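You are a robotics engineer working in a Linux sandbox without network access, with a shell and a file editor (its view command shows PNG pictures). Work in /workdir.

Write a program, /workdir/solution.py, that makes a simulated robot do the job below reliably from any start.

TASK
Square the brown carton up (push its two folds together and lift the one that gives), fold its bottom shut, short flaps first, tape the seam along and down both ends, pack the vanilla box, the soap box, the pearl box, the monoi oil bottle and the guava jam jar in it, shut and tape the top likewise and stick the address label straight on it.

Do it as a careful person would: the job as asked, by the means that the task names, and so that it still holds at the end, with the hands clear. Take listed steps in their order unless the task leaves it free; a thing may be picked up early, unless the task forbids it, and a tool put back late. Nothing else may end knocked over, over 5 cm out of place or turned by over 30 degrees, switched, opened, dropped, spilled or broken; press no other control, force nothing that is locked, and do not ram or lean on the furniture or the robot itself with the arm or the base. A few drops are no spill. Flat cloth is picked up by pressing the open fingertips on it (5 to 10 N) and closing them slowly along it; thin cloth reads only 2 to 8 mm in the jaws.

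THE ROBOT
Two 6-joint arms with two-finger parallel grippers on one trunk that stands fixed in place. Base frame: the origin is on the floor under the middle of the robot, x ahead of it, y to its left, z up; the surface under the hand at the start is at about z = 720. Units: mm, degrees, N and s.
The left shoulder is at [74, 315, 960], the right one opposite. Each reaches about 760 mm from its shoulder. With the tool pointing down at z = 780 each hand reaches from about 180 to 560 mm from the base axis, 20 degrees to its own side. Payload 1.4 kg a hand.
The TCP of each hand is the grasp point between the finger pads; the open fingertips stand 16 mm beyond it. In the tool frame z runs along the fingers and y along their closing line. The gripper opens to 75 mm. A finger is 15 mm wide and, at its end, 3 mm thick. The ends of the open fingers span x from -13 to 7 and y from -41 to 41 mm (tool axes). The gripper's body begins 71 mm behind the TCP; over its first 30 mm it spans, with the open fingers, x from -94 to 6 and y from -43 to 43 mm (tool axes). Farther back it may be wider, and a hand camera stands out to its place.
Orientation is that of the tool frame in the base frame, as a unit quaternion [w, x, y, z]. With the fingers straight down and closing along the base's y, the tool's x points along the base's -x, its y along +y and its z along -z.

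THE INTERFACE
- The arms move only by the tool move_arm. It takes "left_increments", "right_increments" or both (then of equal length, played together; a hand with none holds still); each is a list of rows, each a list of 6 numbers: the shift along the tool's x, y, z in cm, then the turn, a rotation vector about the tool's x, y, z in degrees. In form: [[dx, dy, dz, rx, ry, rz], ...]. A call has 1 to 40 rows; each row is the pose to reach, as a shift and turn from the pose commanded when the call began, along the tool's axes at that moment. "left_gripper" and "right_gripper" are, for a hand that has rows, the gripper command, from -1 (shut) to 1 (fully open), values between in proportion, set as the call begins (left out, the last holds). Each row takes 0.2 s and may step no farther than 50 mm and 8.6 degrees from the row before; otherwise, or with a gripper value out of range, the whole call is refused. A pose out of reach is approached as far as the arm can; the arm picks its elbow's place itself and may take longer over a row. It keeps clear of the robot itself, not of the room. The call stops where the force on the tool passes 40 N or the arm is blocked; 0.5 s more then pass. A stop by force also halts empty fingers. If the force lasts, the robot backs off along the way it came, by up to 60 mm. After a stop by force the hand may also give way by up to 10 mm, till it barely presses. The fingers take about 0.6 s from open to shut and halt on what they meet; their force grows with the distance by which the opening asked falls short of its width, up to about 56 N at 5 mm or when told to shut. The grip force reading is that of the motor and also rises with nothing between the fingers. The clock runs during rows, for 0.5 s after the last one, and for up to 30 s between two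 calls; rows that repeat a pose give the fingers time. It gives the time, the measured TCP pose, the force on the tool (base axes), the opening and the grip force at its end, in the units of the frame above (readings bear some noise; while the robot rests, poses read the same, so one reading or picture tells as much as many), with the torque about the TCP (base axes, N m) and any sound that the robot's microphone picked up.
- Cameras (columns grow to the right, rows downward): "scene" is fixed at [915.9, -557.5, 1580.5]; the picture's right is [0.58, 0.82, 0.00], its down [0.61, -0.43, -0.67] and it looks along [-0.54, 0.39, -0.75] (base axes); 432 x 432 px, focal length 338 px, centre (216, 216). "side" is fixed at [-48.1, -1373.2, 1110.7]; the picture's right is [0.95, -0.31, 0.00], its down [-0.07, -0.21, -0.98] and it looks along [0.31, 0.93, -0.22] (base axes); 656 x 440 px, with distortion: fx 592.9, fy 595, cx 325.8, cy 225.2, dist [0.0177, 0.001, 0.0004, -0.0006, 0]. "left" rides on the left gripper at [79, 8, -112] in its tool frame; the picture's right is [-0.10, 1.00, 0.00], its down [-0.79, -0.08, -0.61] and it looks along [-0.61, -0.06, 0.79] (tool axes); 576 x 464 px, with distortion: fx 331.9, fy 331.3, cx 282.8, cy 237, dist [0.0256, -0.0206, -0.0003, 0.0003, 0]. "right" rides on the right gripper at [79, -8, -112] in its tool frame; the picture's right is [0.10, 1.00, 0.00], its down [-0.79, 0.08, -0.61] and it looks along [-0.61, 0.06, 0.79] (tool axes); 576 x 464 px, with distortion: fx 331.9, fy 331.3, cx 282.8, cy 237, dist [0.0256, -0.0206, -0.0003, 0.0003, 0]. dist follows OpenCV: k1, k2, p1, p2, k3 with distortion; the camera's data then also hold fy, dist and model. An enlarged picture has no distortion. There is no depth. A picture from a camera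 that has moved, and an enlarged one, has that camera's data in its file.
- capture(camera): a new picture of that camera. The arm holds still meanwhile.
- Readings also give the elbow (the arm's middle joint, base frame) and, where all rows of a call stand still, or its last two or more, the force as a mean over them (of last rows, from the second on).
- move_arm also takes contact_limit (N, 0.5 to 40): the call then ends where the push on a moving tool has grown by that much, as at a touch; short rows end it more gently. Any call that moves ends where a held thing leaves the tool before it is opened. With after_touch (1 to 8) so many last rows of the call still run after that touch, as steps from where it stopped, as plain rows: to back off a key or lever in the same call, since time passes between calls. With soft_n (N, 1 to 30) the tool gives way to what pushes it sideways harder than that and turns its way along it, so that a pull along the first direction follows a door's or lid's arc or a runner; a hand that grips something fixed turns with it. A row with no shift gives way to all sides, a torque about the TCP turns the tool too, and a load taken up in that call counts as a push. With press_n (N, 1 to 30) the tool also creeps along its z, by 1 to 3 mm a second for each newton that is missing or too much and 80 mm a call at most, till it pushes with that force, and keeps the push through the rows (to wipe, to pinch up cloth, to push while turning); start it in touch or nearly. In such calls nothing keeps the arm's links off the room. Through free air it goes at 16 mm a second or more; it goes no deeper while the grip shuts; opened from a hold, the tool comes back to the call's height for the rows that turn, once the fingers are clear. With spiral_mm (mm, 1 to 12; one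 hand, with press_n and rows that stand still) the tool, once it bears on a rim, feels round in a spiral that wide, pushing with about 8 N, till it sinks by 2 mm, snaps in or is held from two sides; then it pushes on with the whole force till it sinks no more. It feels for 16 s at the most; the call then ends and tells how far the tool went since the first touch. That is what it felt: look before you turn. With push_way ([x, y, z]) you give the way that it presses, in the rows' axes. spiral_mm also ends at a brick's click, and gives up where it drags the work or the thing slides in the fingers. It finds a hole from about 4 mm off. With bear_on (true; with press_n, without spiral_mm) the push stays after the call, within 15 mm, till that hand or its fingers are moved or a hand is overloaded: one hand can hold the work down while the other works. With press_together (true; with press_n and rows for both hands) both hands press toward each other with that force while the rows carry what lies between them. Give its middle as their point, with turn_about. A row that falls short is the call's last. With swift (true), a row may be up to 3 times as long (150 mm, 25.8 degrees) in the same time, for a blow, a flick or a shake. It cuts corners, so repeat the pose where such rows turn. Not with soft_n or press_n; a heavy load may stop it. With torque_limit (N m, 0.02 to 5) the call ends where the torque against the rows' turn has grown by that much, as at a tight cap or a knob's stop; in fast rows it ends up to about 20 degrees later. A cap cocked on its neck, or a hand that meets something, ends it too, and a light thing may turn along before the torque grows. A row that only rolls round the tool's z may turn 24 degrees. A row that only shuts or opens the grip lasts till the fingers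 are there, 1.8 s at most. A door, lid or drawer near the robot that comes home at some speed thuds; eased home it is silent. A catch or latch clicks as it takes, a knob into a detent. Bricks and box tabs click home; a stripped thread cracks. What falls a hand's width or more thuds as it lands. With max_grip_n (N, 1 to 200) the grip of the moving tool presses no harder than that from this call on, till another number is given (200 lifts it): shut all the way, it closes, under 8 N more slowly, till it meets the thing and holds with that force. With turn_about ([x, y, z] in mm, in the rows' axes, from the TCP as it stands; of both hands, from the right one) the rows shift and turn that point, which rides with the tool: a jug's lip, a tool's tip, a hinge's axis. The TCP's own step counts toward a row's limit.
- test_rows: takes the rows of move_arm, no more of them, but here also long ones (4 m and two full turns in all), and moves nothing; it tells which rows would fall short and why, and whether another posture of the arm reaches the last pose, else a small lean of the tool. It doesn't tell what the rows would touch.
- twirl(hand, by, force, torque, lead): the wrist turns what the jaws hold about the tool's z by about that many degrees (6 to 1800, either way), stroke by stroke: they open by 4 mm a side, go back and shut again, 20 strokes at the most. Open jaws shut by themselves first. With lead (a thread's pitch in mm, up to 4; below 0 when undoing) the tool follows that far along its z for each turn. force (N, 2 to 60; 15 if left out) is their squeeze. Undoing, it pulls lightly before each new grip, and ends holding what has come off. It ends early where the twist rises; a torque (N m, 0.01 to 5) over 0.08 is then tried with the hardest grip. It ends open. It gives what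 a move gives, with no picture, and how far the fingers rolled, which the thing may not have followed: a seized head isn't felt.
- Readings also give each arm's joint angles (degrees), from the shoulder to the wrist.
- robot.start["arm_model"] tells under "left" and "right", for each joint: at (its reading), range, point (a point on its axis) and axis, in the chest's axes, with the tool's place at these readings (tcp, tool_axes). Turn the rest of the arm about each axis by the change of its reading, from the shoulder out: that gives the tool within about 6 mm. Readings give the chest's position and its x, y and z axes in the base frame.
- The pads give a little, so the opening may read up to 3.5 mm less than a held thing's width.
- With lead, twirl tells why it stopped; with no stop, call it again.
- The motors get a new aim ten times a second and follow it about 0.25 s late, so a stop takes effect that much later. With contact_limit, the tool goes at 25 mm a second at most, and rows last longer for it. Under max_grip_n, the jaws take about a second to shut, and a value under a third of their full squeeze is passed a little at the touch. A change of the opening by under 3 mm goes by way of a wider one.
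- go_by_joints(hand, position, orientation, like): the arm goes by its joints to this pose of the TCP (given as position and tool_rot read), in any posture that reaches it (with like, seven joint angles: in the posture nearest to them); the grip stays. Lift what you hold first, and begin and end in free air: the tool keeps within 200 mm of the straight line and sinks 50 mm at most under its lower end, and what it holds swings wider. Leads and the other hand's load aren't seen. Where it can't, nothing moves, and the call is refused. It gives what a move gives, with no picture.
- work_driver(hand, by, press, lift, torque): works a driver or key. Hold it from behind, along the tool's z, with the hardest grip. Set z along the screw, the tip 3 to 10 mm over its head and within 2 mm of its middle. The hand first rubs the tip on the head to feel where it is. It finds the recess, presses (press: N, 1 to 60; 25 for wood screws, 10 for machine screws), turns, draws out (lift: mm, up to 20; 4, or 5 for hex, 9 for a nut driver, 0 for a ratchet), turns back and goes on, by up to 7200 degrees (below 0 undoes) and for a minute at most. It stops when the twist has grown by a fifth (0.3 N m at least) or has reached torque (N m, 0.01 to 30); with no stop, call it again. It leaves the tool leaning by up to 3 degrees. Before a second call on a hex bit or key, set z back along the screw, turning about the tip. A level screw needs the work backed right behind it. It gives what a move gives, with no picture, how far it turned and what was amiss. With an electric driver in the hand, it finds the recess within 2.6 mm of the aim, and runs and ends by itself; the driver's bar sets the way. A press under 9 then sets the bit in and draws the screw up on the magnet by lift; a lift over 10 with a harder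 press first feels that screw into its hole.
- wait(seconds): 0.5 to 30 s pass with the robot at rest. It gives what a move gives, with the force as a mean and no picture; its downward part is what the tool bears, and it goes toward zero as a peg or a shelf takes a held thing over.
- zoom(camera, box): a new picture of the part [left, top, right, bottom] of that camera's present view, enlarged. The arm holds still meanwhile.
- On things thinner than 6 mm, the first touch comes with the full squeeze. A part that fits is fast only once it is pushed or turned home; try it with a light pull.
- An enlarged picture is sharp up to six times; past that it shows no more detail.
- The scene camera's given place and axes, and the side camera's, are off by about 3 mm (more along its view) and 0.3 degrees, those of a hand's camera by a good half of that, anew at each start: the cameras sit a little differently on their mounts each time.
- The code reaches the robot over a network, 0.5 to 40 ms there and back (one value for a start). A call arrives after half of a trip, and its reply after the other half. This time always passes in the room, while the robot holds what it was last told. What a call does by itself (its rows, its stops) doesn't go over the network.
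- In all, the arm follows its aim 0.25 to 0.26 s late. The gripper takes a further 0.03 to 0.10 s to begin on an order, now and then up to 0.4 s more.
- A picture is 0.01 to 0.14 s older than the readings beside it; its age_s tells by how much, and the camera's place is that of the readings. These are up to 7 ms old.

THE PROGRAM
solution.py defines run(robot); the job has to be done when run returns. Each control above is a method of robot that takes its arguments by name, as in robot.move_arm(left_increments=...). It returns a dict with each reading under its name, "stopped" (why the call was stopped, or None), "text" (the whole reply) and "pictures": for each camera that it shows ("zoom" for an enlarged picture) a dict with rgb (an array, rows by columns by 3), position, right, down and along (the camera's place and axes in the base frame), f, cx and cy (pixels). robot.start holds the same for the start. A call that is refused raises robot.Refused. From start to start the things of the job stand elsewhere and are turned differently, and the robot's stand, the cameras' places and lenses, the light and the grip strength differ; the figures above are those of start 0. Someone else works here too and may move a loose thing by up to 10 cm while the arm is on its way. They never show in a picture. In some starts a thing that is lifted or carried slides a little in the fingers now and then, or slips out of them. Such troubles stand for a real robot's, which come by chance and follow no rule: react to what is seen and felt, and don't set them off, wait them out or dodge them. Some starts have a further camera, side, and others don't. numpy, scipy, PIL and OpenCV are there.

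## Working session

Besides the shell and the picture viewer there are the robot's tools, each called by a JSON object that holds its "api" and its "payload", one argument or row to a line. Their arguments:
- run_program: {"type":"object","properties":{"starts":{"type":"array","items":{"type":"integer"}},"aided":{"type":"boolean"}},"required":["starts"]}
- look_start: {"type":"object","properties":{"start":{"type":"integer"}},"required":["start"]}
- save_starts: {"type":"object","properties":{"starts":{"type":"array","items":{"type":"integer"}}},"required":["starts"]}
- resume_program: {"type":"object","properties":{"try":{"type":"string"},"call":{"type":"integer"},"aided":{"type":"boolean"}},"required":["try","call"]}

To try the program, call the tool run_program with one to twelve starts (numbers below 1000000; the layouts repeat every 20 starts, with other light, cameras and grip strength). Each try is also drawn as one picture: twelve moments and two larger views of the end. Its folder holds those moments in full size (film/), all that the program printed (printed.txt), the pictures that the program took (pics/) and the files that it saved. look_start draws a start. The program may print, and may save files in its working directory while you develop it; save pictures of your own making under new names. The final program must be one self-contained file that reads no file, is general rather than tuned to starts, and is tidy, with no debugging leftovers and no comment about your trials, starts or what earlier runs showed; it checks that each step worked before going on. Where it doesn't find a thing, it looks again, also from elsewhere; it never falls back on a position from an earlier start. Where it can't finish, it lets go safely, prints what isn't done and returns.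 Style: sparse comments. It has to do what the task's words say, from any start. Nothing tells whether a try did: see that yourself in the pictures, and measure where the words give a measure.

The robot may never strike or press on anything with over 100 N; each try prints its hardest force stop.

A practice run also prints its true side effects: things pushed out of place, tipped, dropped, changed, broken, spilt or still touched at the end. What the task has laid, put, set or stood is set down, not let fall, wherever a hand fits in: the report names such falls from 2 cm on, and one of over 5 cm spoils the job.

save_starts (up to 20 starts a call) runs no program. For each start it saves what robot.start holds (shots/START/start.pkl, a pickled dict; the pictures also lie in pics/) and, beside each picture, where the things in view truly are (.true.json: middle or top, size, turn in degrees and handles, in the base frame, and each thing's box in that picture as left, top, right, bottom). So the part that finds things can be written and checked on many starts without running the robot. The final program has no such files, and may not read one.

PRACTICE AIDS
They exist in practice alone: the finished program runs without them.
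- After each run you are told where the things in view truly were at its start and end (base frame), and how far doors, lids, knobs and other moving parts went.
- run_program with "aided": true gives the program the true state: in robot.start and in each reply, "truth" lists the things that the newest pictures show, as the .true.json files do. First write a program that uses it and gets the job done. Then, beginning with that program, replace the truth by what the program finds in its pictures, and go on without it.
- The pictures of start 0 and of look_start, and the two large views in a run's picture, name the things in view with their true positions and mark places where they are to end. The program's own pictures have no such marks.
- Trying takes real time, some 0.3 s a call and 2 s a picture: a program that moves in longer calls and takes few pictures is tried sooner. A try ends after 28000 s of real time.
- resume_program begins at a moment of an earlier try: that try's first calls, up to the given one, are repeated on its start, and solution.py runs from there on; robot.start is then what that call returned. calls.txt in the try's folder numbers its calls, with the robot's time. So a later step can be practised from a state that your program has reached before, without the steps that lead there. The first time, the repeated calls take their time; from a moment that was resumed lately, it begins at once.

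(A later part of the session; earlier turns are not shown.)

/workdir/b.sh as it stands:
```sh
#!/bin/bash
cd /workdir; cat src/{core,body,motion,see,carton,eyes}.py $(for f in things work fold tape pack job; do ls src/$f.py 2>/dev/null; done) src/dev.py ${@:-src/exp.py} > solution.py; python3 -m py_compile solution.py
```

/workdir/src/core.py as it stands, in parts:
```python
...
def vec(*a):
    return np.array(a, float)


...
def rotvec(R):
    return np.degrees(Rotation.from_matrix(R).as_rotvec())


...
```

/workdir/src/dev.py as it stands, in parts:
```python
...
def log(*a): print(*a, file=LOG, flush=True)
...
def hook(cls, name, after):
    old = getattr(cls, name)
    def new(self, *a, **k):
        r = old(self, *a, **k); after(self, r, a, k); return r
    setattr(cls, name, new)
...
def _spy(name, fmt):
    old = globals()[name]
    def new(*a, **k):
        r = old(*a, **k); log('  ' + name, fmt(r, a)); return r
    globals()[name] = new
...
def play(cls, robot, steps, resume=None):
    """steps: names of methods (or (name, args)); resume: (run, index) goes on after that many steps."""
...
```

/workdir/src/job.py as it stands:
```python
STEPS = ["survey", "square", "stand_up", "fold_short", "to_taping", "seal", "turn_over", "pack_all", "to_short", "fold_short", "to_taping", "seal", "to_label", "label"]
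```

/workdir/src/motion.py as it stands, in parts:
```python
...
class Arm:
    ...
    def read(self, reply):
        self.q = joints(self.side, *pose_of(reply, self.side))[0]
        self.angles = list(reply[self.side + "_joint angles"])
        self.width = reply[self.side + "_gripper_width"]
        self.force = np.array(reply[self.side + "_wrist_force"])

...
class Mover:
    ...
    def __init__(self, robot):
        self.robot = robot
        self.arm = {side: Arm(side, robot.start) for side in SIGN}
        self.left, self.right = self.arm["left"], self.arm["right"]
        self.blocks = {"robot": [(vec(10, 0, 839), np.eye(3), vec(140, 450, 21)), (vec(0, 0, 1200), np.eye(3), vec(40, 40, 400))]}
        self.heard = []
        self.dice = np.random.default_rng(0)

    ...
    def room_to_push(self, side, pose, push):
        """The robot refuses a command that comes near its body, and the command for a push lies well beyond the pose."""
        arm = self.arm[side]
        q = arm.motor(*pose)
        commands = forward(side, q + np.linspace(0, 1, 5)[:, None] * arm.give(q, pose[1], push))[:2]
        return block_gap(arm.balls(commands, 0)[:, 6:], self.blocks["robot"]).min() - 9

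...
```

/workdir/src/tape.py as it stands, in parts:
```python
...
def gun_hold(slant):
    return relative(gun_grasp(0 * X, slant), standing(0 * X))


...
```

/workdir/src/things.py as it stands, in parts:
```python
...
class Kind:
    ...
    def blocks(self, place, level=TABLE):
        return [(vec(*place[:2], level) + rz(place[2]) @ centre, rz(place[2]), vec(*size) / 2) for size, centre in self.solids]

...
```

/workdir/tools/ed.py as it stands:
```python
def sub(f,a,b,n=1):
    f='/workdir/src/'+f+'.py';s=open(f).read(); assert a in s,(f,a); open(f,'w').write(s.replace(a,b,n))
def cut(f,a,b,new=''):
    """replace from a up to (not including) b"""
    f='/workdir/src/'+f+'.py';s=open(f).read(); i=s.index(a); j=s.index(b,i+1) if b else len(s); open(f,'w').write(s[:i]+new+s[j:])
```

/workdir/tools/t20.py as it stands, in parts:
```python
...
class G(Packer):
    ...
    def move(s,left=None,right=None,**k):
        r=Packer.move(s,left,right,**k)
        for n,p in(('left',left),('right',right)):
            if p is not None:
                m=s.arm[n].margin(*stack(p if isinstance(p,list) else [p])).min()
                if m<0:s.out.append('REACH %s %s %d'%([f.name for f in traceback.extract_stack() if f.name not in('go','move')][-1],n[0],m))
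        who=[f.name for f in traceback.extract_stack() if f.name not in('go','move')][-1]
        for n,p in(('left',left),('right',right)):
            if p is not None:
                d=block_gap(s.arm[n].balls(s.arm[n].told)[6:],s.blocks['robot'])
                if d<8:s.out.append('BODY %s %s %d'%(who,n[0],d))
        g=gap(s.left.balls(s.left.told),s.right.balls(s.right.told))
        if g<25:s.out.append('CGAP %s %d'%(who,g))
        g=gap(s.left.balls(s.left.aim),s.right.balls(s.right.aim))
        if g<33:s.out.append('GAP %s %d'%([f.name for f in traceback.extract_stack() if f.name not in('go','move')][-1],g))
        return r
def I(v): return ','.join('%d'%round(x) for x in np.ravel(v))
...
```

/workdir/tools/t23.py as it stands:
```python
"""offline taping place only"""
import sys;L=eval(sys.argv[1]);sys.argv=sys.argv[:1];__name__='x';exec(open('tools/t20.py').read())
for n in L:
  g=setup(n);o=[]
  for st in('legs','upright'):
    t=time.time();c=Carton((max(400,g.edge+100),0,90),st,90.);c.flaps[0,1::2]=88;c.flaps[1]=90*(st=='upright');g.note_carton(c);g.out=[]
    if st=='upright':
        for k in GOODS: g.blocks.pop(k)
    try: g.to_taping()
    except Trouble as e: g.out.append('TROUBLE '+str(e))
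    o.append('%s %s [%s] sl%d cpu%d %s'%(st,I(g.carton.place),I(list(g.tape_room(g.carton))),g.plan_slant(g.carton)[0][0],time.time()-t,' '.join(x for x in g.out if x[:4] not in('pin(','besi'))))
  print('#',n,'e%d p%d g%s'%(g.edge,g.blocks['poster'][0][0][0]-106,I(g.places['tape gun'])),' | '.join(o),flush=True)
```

View /workdir/view/a.png

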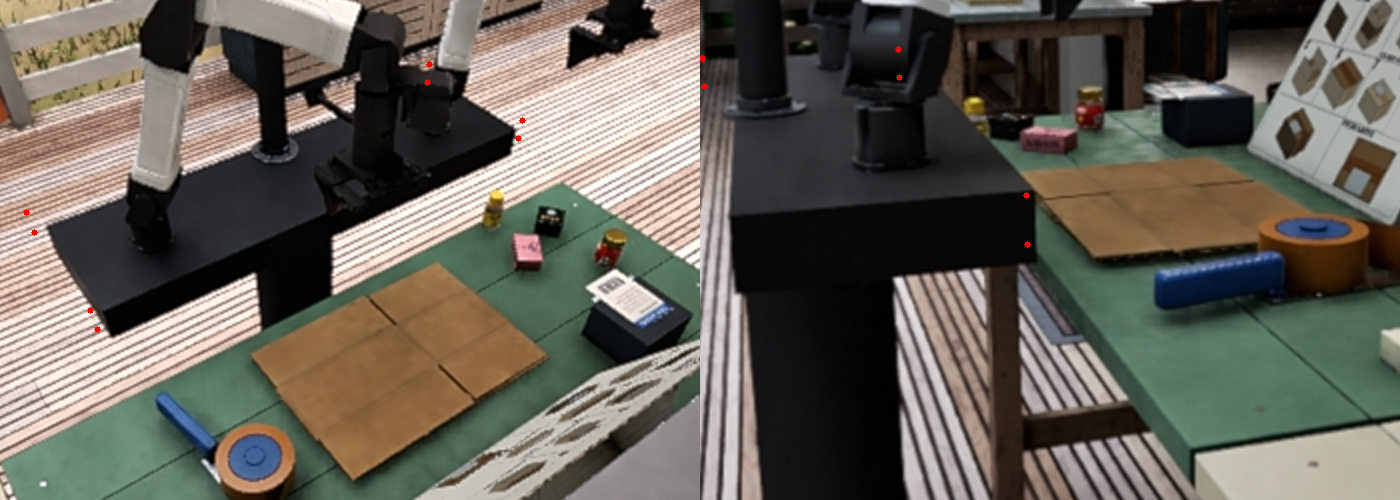

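```bash
cd /workdir && python3 - <<'E'
exec(open('tools/ed.py').read())
sub('motion','(vec(10, 0, 839), np.eye(3), vec(140, 450, 21))','(vec(25, 0, 830), np.eye(3), vec(131, 426, 34))')
sub('motion','self.blocks["robot"]).min() - 9','self.blocks["robot"]).min() - 3')
E
sed -i 's/if d<8:s.out.append/if d<2:s.out.append/' tools/t20.py
cat > src/exp.py <<'E'
_spy('tape_share',lambda r,a:(a[2],r))
hook(Taper,'see_gun',lambda g,r,a,k:log('  see_gun %.2f'%r, I(g.right.hold[0]), I(rotvec(g.right.hold[1]@gun_hold(34)[1].T))))
def run(robot):
    log(time.strftime('%H:%M:%S'))
    g=play(Packer,robot,STEPS)
E
./b.sh
export OMP_NUM_THREADS=1; timeout 570 python3 tools/t23.py '[1,14]' > view/t20a.txt 2>&1 & timeout 570 python3 tools/t23.py '[11,15]' > view/t20b.txt 2>&1; wait; cat view/t20a.txt view/t20b.txt | sort -k2 -n | cut -c1-330
```

```text
# 1 e176 p570 g373,-425,10 legs 410,-140,5 [21,93,23,27] sl28 cpu2 drag410,-140,5:57 | upright 410,-50,15 [5,83,7,26] sl22 cpu33 drag410,-50,15:98
# 11 e210 p562 g501,-371,5 legs 410,-140,5 [21,93,23,27] sl28 cpu1 drag410,-140,5:57 | upright 390,-200,-10 [0,75,0,17] sl34 cpu37 bring(390,-200,-10):0 drag395,-100,40:105 drag390,-200,-10:111 slant(34):0
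# 14 e222 p586 g423,-267,10 legs 392,-110,5 [21,102,23,26] sl40 cpu2 drag392,-110,5:57 | upright 412,-50,15 [17,70,7,26] sl22 cpu19 drag412,-50,15:97
# 15 e214 p565 g444,-244,7 legs 410,-80,5 [21,108,24,26] sl34 cpu3 drag410,-80,5:41 | upright 410,-80,20 [0,53,-1,27] sl34 cpu22 bring(410,-80,20):-1 drag410,-80,20:105 slant(34):0
```

{"api": "run_program", "payload": {
  "starts": [0,1,2,3,4,5],
  "aided": true
}}

```text
start 0: the program ran to its end; ended at 938 s after 539 calls; force stops 1, the hardest at 40 N; side effects: none; picture: runs/059_start0/film.png
truly, at the start (base frame, mm): brown carton middle [405.0, 35.0, 722.0], turned -90.0 degrees; vanilla box middle [488.0, -574.0, 733.0], turned 179.0 degrees; brown carton inside top [355.0, 35.0, 808.0], turned -90.0 degrees; soap box middle [349.0, 301.0, 734.0], turned -39.0 degrees; pearl box middle [313.0, 402.0, 737.0], turned 36.0 degrees; monoi oil bottle middle [242.0, 315.0, 759.0], turned 64.0 degrees; guava jam jar middle [444.0, 419.0, 753.0], turned -56.0 degrees; address label middle [565.0, 295.0, 795.0], turned -90.0 degrees; brown carton back bottom flap middle [306.0, -135.0, 732.0], turned to 0.0 degrees (shut 90.0, open 0.0); brown carton front bottom flap middle [306.0, 35.0, 722.0], turned to 0.0 degrees (shut 90.0, open 0.0); brown carton right bottom flap middle [310.0, -170.0, 725.0], turned to -0.0 degrees (shut 90.0, open 0.0); brown carton left bottom flap middle [310.0, 70.0, 729.0], turned to 0.0 degrees (shut 90.0, open 0.0); brown carton back wall middle [405.0, -135.0, 732.0], turned to 178.0 degrees (shut 90.0, open 0.0); brown carton right wall middle [405.0, -170.0, 725.0], turned to 2.0 degrees (shut 90.0, open 0.0); brown carton left wall middle [405.0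, 70.0, 729.0], turned to 2.0 degrees (shut 90.0, open 0.0); brown carton back top flap middle [504.0, -135.0, 732.0], turned to 0.0 degrees (shut 90.0, open 0.0)
truly, at the end (base frame, mm): brown carton middle [442.0, -316.0, 777.0], turned -178.0 degrees; vanilla box middle [483.0, -269.0, 740.0], turned -179.0 degrees; brown carton inside top [440.0, -229.0, 728.0], turned -178.0 degrees; soap box middle [367.0, -268.0, 741.0], turned 176.0 degrees; pearl box middle [361.0, -202.0, 745.0], turned -90.0 degrees; monoi oil bottle middle [445.0, -187.0, 762.0], turned -154.0 degrees; guava jam jar middle [424.0, -226.0, 758.0], turned 112.0 degrees; address label middle [565.0, 295.0, 795.0], turned -90.0 degrees; brown carton right top flap middle [360.0, -231.0, 831.0], turned to 87.9 degrees (shut 90.0, open 0.0); brown carton back top flap middle [436.0, -176.0, 859.0], turned to 52.8 degrees (shut 90.0, open 0.0); brown carton front top flap middle [441.0, -281.0, 859.0], turned to 53.1 degrees (shut 90.0, open 0.0); brown carton right wall middle [317.0, -233.0, 777.0], turned to 89.4 degrees (shut 90.0, open 0.0); brown carton left top flap middle [517.0, -227.0, 831.0], turned to 87.9 degrees (shut 90.0, open 0.0); brown carton back wall middle [435.0, -142.0, 777.0], turned to 90.6 degrees (shut 90.0, open 0.0); brown carton right bottom flap middle [360.0, -231.0, 725.0], turned to 89.7 degrees (shut 90.0, open 0.0); brown carton back bottom flap middle [437.0, -185.0, 722.0], turned to 90.0 degrees (shut 90.0, open 0.0)
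truly, parts that move: brown carton back bottom flap turns from 90 (shut) to 0 (open) degrees: 0 at the start, -2.8 to 90.3 on the way, 90 at the end; brown carton front bottom flap turns from 90 (shut) to 0 (open) degrees: 0 at the start, 0 to 90.3 on the way, 90 at the end; brown carton right bottom flap turns from 90 (shut) to 0 (open) degrees: -0 at the start, -0 to 148.2 on the way, 89.7 at the end; brown carton left bottom flap turns from 90 (shut) to 0 (open) degrees: 0 at the start, 0 to 146.8 on the way, 89.7 at the end; brown carton back wall turns from 90 (shut) to 0 (open) degrees: 178 at the start, 45 to 178 on the way, 90.6 at the end; brown carton right wall turns from 90 (shut) to 0 (open) degrees: 2 at the start, 2 to 135 on the way, 89.4 at the end; brown carton left wall turns from 90 (shut) to 0 (open) degrees: 2 at the start, 2 to 93.4 on the way, 89.4 at the end; brown carton back top flap turns from 90 (shut) to 0 (open) degrees: 0 at the start, -0.7 to 90.3 on the way, 52.8 at the end
al
    self.tape(self.shut_long())
              ~~~~~~~~~~~~~~^^
  File "solution.py", line 1906, in shut_long
    raise Trouble("the long flaps do not shut")
sol.Trouble: the long flaps do not shut

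start 1: the program ran to its end; ended at 77 s after 44 calls; force stops 0; side effects: none; picture: runs/059_start1/film.png
truly, at the start (base frame, mm): brown carton middle [355.0, -15.0, 722.0], turned -90.0 degrees; vanilla box middle [448.0, -581.0, 733.0], turned 2.0 degrees; brown carton inside top [305.0, -15.0, 808.0], turned -90.0 degrees; soap box middle [385.0, 188.0, 734.0], turned 98.0 degrees; pearl box middle [334.0, 296.0, 737.0], turned 106.0 degrees; monoi oil bottle middle [276.0, 212.0, 759.0], turned -108.0 degrees; guava jam jar middle [409.0, 378.0, 753.0], turned -61.0 degrees; address label middle [515.0, 245.0, 795.0], turned -90.0 degrees; brown carton left bottom flap middle [260.0, 20.0, 729.0], turned to 0.0 degrees (shut 90.0, open 0.0); brown carton front bottom flap middle [256.0, -15.0, 722.0], turned to 0.0 degrees (shut 90.0, open 0.0); brown carton left wall middle [355.0, 20.0, 729.0], turned to 2.0 degrees (shut 90.0, open 0.0); brown carton back bottom flap middle [256.0, -185.0, 732.0], turned to 0.0 degrees (shut 90.0, open 0.0); brown carton back wall middle [355.0, -185.0, 732.0], turned to 178.0 degrees (shut 90.0, open 0.0); brown carton right bottom flap middle [260.0, -220.0, 725.0], turned to -0.0 degrees (shut 90.0, open 0.0); brown carton left top flap middle [450.0, 20.0, 729.0], turned to 0.0 degrees (shut 90.0, open 0.0); brown carton front top flap middle [454.0, -15.0, 722.0], turned to 0.0 degrees (shut 90.0, open 0.0)
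truly, at the end (base frame, mm): brown carton middle [355.0, -15.0, 722.0], turned -90.0 degrees; vanilla box middle [448.0, -581.0, 733.0], turned 2.0 degrees; brown carton inside top [305.0, -15.0, 808.0], turned -90.0 degrees; soap box middle [385.0, 188.0, 734.0], turned 98.0 degrees; pearl box middle [334.0, 296.0, 737.0], turned 106.0 degrees; monoi oil bottle middle [276.0, 212.0, 759.0], turned -108.0 degrees; guava jam jar middle [409.0, 378.0, 753.0], turned -61.0 degrees; address label middle [515.0, 245.0, 795.0], turned -90.0 degrees; blue tape gun middle [374.0, -421.0, 749.0], turned 10.0 degrees; brown carton right bottom flap middle [260.0, -220.0, 725.0], turned to -0.0 degrees (shut 90.0, open 0.0); brown carton right wall middle [355.0, -220.0, 725.0], turned to 2.0 degrees (shut 90.0, open 0.0); brown carton back bottom flap middle [256.0, -185.0, 732.0], turned to 0.0 degrees (shut 90.0, open 0.0); brown carton left bottom flap middle [260.0, 20.0, 729.0], turned to 0.0 degrees (shut 90.0, open 0.0); brown carton back wall middle [355.0, -185.0, 732.0], turned to 178.0 degrees (shut 90.0, open 0.0)
truly, parts that move: brown carton left bottom flap turns from 90 (shut) to 0 (open) degrees: 0 at the start, 0 to 0 on the way, 0 at the end; brown carton front bottom flap turns from 90 (shut) to 0 (open) degrees: 0 at the start, 0 to 0 on the way, 0 at the end; brown carton left wall turns from 90 (shut) to 0 (open) degrees: 2 at the start, 2 to 2 on the way, 2 at the end; brown carton back bottom flap turns from 90 (shut) to 0 (open) degrees: 0 at the start, 0 to 0 on the way, 0 at the end; brown carton back wall turns from 90 (shut) to 0 (open) degrees: 178 at the start, 178 to 178 on the way, 178 at the end; brown carton right bottom flap turns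 from 90 (shut) to 0 (open) degrees: -0 at the start, -0 to -0 on the way, -0 at the end; brown carton left top flap turns from 90 (shut) to 0 (open) degrees: 0 at the start, 0 to 0 on the way, 0 at the end; brown carton front top flap turns from 90 (shut) to 0 (open) degrees: 0 at the start, 0 to 0 on the way, 0 at the end
))
    ~~~~~~~~~~~^^^^^^^^^^^^^^^^^^^^^^^^^^^^^^^^^^^^^^
  File "solution.py", line 539, in travel
    raise Trouble("the %s arm found no free way" % side)
sol.Trouble: the left arm found no free way

start 2: the program ran to its end; ended at 5 s after 2 calls; force stops 0; side effects: none; picture: runs/059_start2/film.png
truly, at the start (base frame, mm): brown carton middle [361.0, 122.0, 722.0], turned -76.0 degrees; vanilla box middle [586.0, -456.0, 733.0], turned -177.0 degrees; brown carton inside top [312.0, 110.0, 808.0], turned -76.0 degrees; soap box middle [335.0, 559.0, 734.0], turned 159.0 degrees; pearl box middle [273.0, 361.0, 737.0], turned 83.0 degrees; monoi oil bottle middle [260.0, 434.0, 759.0], turned 38.0 degrees; guava jam jar middle [436.0, 321.0, 753.0], turned -180.0 degrees; address label middle [533.0, 423.0, 795.0], turned -99.0 degrees; brown carton back bottom flap middle [305.0, -67.0, 732.0], turned to 0.0 degrees (shut 90.0, open 0.0); brown carton front bottom flap middle [265.0, 98.0, 722.0], turned to 0.0 degrees (shut 90.0, open 0.0); brown carton back wall middle [401.0, -43.0, 732.0], turned to 178.0 degrees (shut 90.0, open 0.0); brown carton left bottom flap middle [260.0, 133.0, 729.0], turned to 0.0 degrees (shut 90.0, open 0.0); brown carton left wall middle [352.0, 156.0, 729.0], turned to 2.0 degrees (shut 90.0, open 0.0); brown carton back top flap middle [497.0, -19.0, 732.0], turned to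 0.0 degrees (shut 90.0, open 0.0); brown carton front top flap middle [457.0, 146.0, 722.0], turned to 0.0 degrees (shut 90.0, open 0.0); brown carton left top flap middle [444.0, 179.0, 729.0], turned to 0.0 degrees (shut 90.0, open 0.0)
truly, at the end (base frame, mm): brown carton middle [361.0, 122.0, 722.0], turned -76.0 degrees; vanilla box middle [586.0, -456.0, 733.0], turned -177.0 degrees; brown carton inside top [312.0, 110.0, 808.0], turned -76.0 degrees; soap box middle [335.0, 559.0, 734.0], turned 159.0 degrees; pearl box middle [273.0, 361.0, 737.0], turned 83.0 degrees; monoi oil bottle middle [260.0, 434.0, 759.0], turned 38.0 degrees; guava jam jar middle [436.0, 321.0, 753.0], turned -180.0 degrees; address label middle [533.0, 423.0, 795.0], turned -99.0 degrees; blue tape gun middle [413.0, -269.0, 749.0], turned 2.0 degrees; label feeder middle [559.0, 419.0, 757.0], turned -99.0 degrees; red tea towel middle [405.0, -769.0, 744.0]; brown carton left wall middle [352.0, 156.0, 729.0], turned to 2.0 degrees (shut 90.0, open 0.0); brown carton left bottom flap middle [260.0, 133.0, 729.0], turned to 0.0 degrees (shut 90.0, open 0.0)
truly, parts that move: brown carton back bottom flap turns from 90 (shut) to 0 (open) degrees: 0 at the start, 0 to 0 on the way, 0 at the end; brown carton front bottom flap turns from 90 (shut) to 0 (open) degrees: 0 at the start, 0 to 0 on the way, 0 at the end; brown carton back wall turns from 90 (shut) to 0 (open) degrees: 178 at the start, 178 to 178 on the way, 178 at the end; brown carton left bottom flap turns from 90 (shut) to 0 (open) degrees: 0 at the start, 0 to 0 on the way, 0 at the end; brown carton left wall turns from 90 (shut) to 0 (open) degrees: 2 at the start, 2 to 2 on the way, 2 at the end; brown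 carton back top flap turns from 90 (shut) to 0 (open) degrees: 0 at the start, 0 to 0 on the way, 0 at the end; brown carton front top flap turns from 90 (shut) to 0 (open) degrees: 0 at the start, 0 to 0 on the way, 0 at the end; brown carton left top flap turns from 90 (shut) to 0 (open) degrees: 0 at the start, 0 to 0 on the way, 0 at the end
ine 2284, in changes
    elif 'centre' in t: n, v, tol = w[0][:4], vec(*t['centre'], t['yaw'], t['tilt']), 2.5
                                                                ~^^^^^^^
KeyError: 'yaw'

start 3: the program ran to its end; ended at 343 s after 161 calls; force stops 0; side effects: none; picture: runs/059_start3/film.png
truly, at the start (base frame, mm): brown carton middle [491.0, 6.0, 722.0], turned -87.0 degrees; vanilla box middle [696.0, -559.0, 733.0], turned -4.0 degrees; brown carton inside top [442.0, 4.0, 808.0], turned -87.0 degrees; soap box middle [597.0, 310.0, 734.0], turned 3.0 degrees; pearl box middle [504.0, 431.0, 737.0], turned -10.0 degrees; monoi oil bottle middle [561.0, 198.0, 759.0], turned -173.0 degrees; guava jam jar middle [427.0, 403.0, 753.0], turned -156.0 degrees; address label middle [700.0, 337.0, 795.0], turned -106.0 degrees; brown carton front bottom flap middle [393.0, 2.0, 722.0], turned to 0.0 degrees (shut 90.0, open 0.0); brown carton left bottom flap middle [395.0, 37.0, 729.0], turned to 0.0 degrees (shut 90.0, open 0.0); brown carton back bottom flap middle [400.0, -168.0, 732.0], turned to 0.0 degrees (shut 90.0, open 0.0); brown carton right bottom flap middle [406.0, -203.0, 725.0], turned to -0.0 degrees (shut 90.0, open 0.0); brown carton left wall middle [490.0, 41.0, 729.0], turned to 2.0 degrees (shut 90.0, open 0.0); brown carton back wall middle [499.0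, -163.0, 732.0], turned to 178.0 degrees (shut 90.0, open 0.0); brown carton right wall middle [500.0, -199.0, 725.0], turned to 2.0 degrees (shut 90.0, open 0.0); brown carton left top flap middle [585.0, 46.0, 729.0], turned to 0.0 degrees (shut 90.0, open 0.0)
truly, at the end (base frame, mm): brown carton middle [408.0, -6.0, 861.0], turned -48.0 degrees; vanilla box middle [696.0, -559.0, 733.0], turned -4.0 degrees; brown carton inside top [472.0, 53.0, 911.0], turned -48.0 degrees; soap box middle [597.0, 310.0, 734.0], turned 3.0 degrees; pearl box middle [504.0, 431.0, 737.0], turned -10.0 degrees; monoi oil bottle middle [561.0, 198.0, 759.0], turned -173.0 degrees; guava jam jar middle [427.0, 403.0, 753.0], turned -156.0 degrees; address label middle [700.0, 337.0, 795.0], turned -106.0 degrees; brown carton left bottom flap middle [410.0, 107.0, 956.0], turned to 0.0 degrees (shut 90.0, open 0.0); brown carton left wall middle [410.0, 107.0, 861.0], turned to 61.8 degrees (shut 90.0, open 0.0)
truly, parts that move: brown carton front bottom flap turns from 90 (shut) to 0 (open) degrees: 0 at the start, 0 to 0.5 on the way, 0.4 at the end; brown carton left bottom flap turns from 90 (shut) to 0 (open) degrees: 0 at the start, 0 to 0 on the way, 0 at the end; brown carton back bottom flap turns from 90 (shut) to 0 (open) degrees: 0 at the start, 0 to 0 on the way, -0 at the end; brown carton right bottom flap turns from 90 (shut) to 0 (open) degrees: -0 at the start, -0 to 1 on the way, 1 at the end; brown carton left wall turns from 90 (shut) to 0 (open) degrees: 2 at the start, 2 to 93.5 on the way, 61.8 at the end; brown carton back wall turns from 90 (shut) to 0 (open) degrees: 178 at the start, 45 to 178 on the way, 118.2 at the end; brown carton right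 wall turns from 90 (shut) to 0 (open) degrees: 2 at the start, 2 to 135 on the way, 61.8 at the end; brown carton left top flap turns from 90 (shut) to 0 (open) degrees: 0 at the start, 0 to 0 on the way, -0 at the end
    r = old(self, *a, **k); after(self, r, a, k); return r
  File "solution.py", line 1244, in see_carton
    raise Trouble("the carton is not to be found")
sol.Trouble: the carton is not to be found

start 4: the program ran to its end; ended at 805 s after 423 calls; force stops 1, the hardest at 40 N; side effects: none; picture: runs/059_start4/film.png
truly, at the start (base frame, mm): brown carton middle [505.0, -15.0, 722.0], turned -90.0 degrees; vanilla box middle [598.0, -626.0, 733.0], turned 85.0 degrees; brown carton inside top [455.0, -15.0, 808.0], turned -90.0 degrees; soap box middle [423.0, 372.0, 734.0], turned -88.0 degrees; pearl box middle [570.0, 337.0, 737.0], turned -66.0 degrees; monoi oil bottle middle [371.0, 208.0, 759.0], turned 152.0 degrees; guava jam jar middle [494.0, 256.0, 753.0], turned -117.0 degrees; address label middle [665.0, 245.0, 795.0], turned -90.0 degrees; brown carton back bottom flap middle [406.0, -185.0, 732.0], turned to 0.0 degrees (shut 90.0, open 0.0); brown carton front bottom flap middle [406.0, -15.0, 722.0], turned to 0.0 degrees (shut 90.0, open 0.0); brown carton right bottom flap middle [410.0, -220.0, 725.0], turned to -0.0 degrees (shut 90.0, open 0.0); brown carton left bottom flap middle [410.0, 20.0, 729.0], turned to 0.0 degrees (shut 90.0, open 0.0); brown carton back wall middle [505.0, -185.0, 732.0], turned to 178.0 degrees (shut 90.0, open 0.0); brown carton right wall middle [505.0, -220.0, 725.0], turned to 2.0 degrees (shut 90.0, open 0.0); brown carton left wall middle [505.0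, 20.0, 729.0], turned to 2.0 degrees (shut 90.0, open 0.0); brown carton back top flap middle [604.0, -185.0, 732.0], turned to 0.0 degrees (shut 90.0, open 0.0)
truly, at the end (base frame, mm): brown carton middle [461.0, 46.0, 844.0], turned -87.0 degrees; vanilla box middle [598.0, -626.0, 733.0], turned 85.0 degrees; brown carton inside top [515.0, -37.0, 840.0], turned -87.0 degrees; soap box middle [423.0, 372.0, 734.0], turned -88.0 degrees; pearl box middle [570.0, 337.0, 737.0], turned -66.0 degrees; monoi oil bottle middle [371.0, 208.0, 759.0], turned 152.0 degrees; guava jam jar middle [494.0, 256.0, 753.0], turned -117.0 degrees; address label middle [665.0, 245.0, 795.0], turned -90.0 degrees; blue tape gun middle [520.0, -422.0, 749.0], turned 10.0 degrees; brown carton back top flap middle [371.0, -131.0, 843.0], turned to 1.2 degrees (shut 90.0, open 0.0)
truly, parts that move: brown carton back bottom flap turns from 90 (shut) to 0 (open) degrees: 0 at the start, -2 to 90.3 on the way, 90 at the end; brown carton front bottom flap turns from 90 (shut) to 0 (open) degrees: 0 at the start, -2.7 to 90.3 on the way, 90.2 at the end; brown carton right bottom flap turns from 90 (shut) to 0 (open) degrees: -0 at the start, -0 to 150.9 on the way, 90 at the end; brown carton left bottom flap turns from 90 (shut) to 0 (open) degrees: 0 at the start, 0 to 149.4 on the way, 90 at the end; brown carton back wall turns from 90 (shut) to 0 (open) degrees: 178 at the start, 45 to 178 on the way, 92.3 at the end; brown carton right wall turns from 90 (shut) to 0 (open) degrees: 2 at the start, 2 to 135 on the way, 87.7 at the end; brown carton left wall turns from 90 (shut) to 0 (open) degrees: 2 at the start, 2 to 93.4 on the way, 87.7 at the end; brown carton back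 top flap turns from 90 (shut) to 0 (open) degrees: 0 at the start, -0.2 to 5.2 on the way, 1.2 at the end
    r = old(self, *a, **k); after(self, r, a, k); return r
  File "solution.py", line 1244, in see_carton
    raise Trouble("the carton is not to be found")
sol.Trouble: the carton is not to be found

start 5: the program ran to its end; ended at 221 s after 107 calls; force stops 0; side effects: none; picture: runs/059_start5/film.png
truly, at the start (base frame, mm): brown carton middle [425.0, 64.0, 722.0], turned -89.0 degrees; vanilla box middle [309.0, -573.0, 733.0], turned 1.0 degrees; brown carton inside top [375.0, 64.0, 808.0], turned -89.0 degrees; soap box middle [406.0, 448.0, 734.0], turned -144.0 degrees; pearl box middle [390.0, 292.0, 737.0], turned 131.0 degrees; monoi oil bottle middle [308.0, 315.0, 759.0], turned -168.0 degrees; guava jam jar middle [274.0, 398.0, 753.0], turned -116.0 degrees; address label middle [532.0, 364.0, 795.0], turned -91.0 degrees; brown carton back bottom flap middle [328.0, -107.0, 732.0], turned to 0.0 degrees (shut 90.0, open 0.0); brown carton front bottom flap middle [326.0, 63.0, 722.0], turned to 0.0 degrees (shut 90.0, open 0.0); brown carton right bottom flap middle [332.0, -142.0, 725.0], turned to -0.0 degrees (shut 90.0, open 0.0); brown carton left bottom flap middle [330.0, 98.0, 729.0], turned to 0.0 degrees (shut 90.0, open 0.0); brown carton back wall middle [427.0, -106.0, 732.0], turned to 178.0 degrees (shut 90.0, open 0.0); brown carton right wall middle [427.0, -141.0, 725.0], turned to 2.0 degrees (shut 90.0, open 0.0); brown carton left wall middle [425.0, 99.0, 729.0], turned to 2.0 degrees (shut 90.0, open 0.0); brown carton back top flap middle [526.0, -105.0, 732.0], turned to 0.0 degrees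 (shut 90.0, open 0.0)
truly, at the end (base frame, mm): vanilla box middle [309.0, -573.0, 733.0], turned 1.0 degrees; brown carton inside top [371.0, 32.0, 808.0], turned -88.0 degrees; soap box middle [406.0, 448.0, 734.0], turned -144.0 degrees; pearl box middle [390.0, 292.0, 737.0], turned 131.0 degrees; monoi oil bottle middle [308.0, 315.0, 759.0], turned -168.0 degrees; guava jam jar middle [274.0, 398.0, 753.0], turned -116.0 degrees; address label middle [532.0, 364.0, 795.0], turned -91.0 degrees; blue tape gun middle [435.0, -401.0, 749.0], turned 17.0 degrees; label feeder middle [558.0, 364.0, 757.0], turned -91.0 degrees; brown carton right bottom flap middle [333.0, -175.0, 725.0], turned to 0.1 degrees (shut 90.0, open 0.0); brown carton back bottom flap middle [328.0, -140.0, 732.0], turned to 0.0 degrees (shut 90.0, open 0.0)
truly, parts that move: brown carton back bottom flap turns from 90 (shut) to 0 (open) degrees: 0 at the start, 0 to 0 on the way, 0 at the end; brown carton front bottom flap turns from 90 (shut) to 0 (open) degrees: 0 at the start, 0 to 0 on the way, 0 at the end; brown carton right bottom flap turns from 90 (shut) to 0 (open) degrees: -0 at the start, -0 to 0.1 on the way, 0.1 at the end; brown carton left bottom flap turns from 90 (shut) to 0 (open) degrees: 0 at the start, 0 to 0 on the way, 0 at the end; brown carton back wall turns from 90 (shut) to 0 (open) degrees: 178 at the start, 178 to 178 on the way, 178 at the end; brown carton right wall turns from 90 (shut) to 0 (open) degrees: 2 at the start, 2 to 2 on the way, 2 at the end; brown carton left wall turns from 90 (shut) to 0 (open) degrees: 2 at the start, 2 to 2 on the way, 2 at the end; brown carton back top flap turns from 90 (shut) to 0 (open) degrees: 0 at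 the start, 0 to 0 on the way, 0 at the end
    r = old(self, *a, **k); after(self, r, a, k); return r
  File "solution.py", line 1244, in see_carton
    raise Trouble("the carton is not to be found")
sol.Trouble: the carton is not to be found
```

```bash
cd /workdir; wc -l src/*.py; ls runs | tail -20
```

```text
    68 src/body.py
     1 src/cal_dev.py
   148 src/carton.py
   182 src/core.py
    87 src/dev.py
     5 src/exp.py
   108 src/eyes.py
   359 src/fold.py
     3 src/job.py
   306 src/motion.py
   235 src/pack.py
   211 src/see.py
   271 src/tape.py
   154 src/things.py
   200 src/work.py
  2338 total
045_start0
046_start0
047_start0
048_start0
049_start0
050_start0
051_start0
052_start0
053_start0
054_start0
055_start0
056_start0
057_start0
058_start0
059_start0
059_start1
059_start2
059_start3
059_start4
059_start5
```

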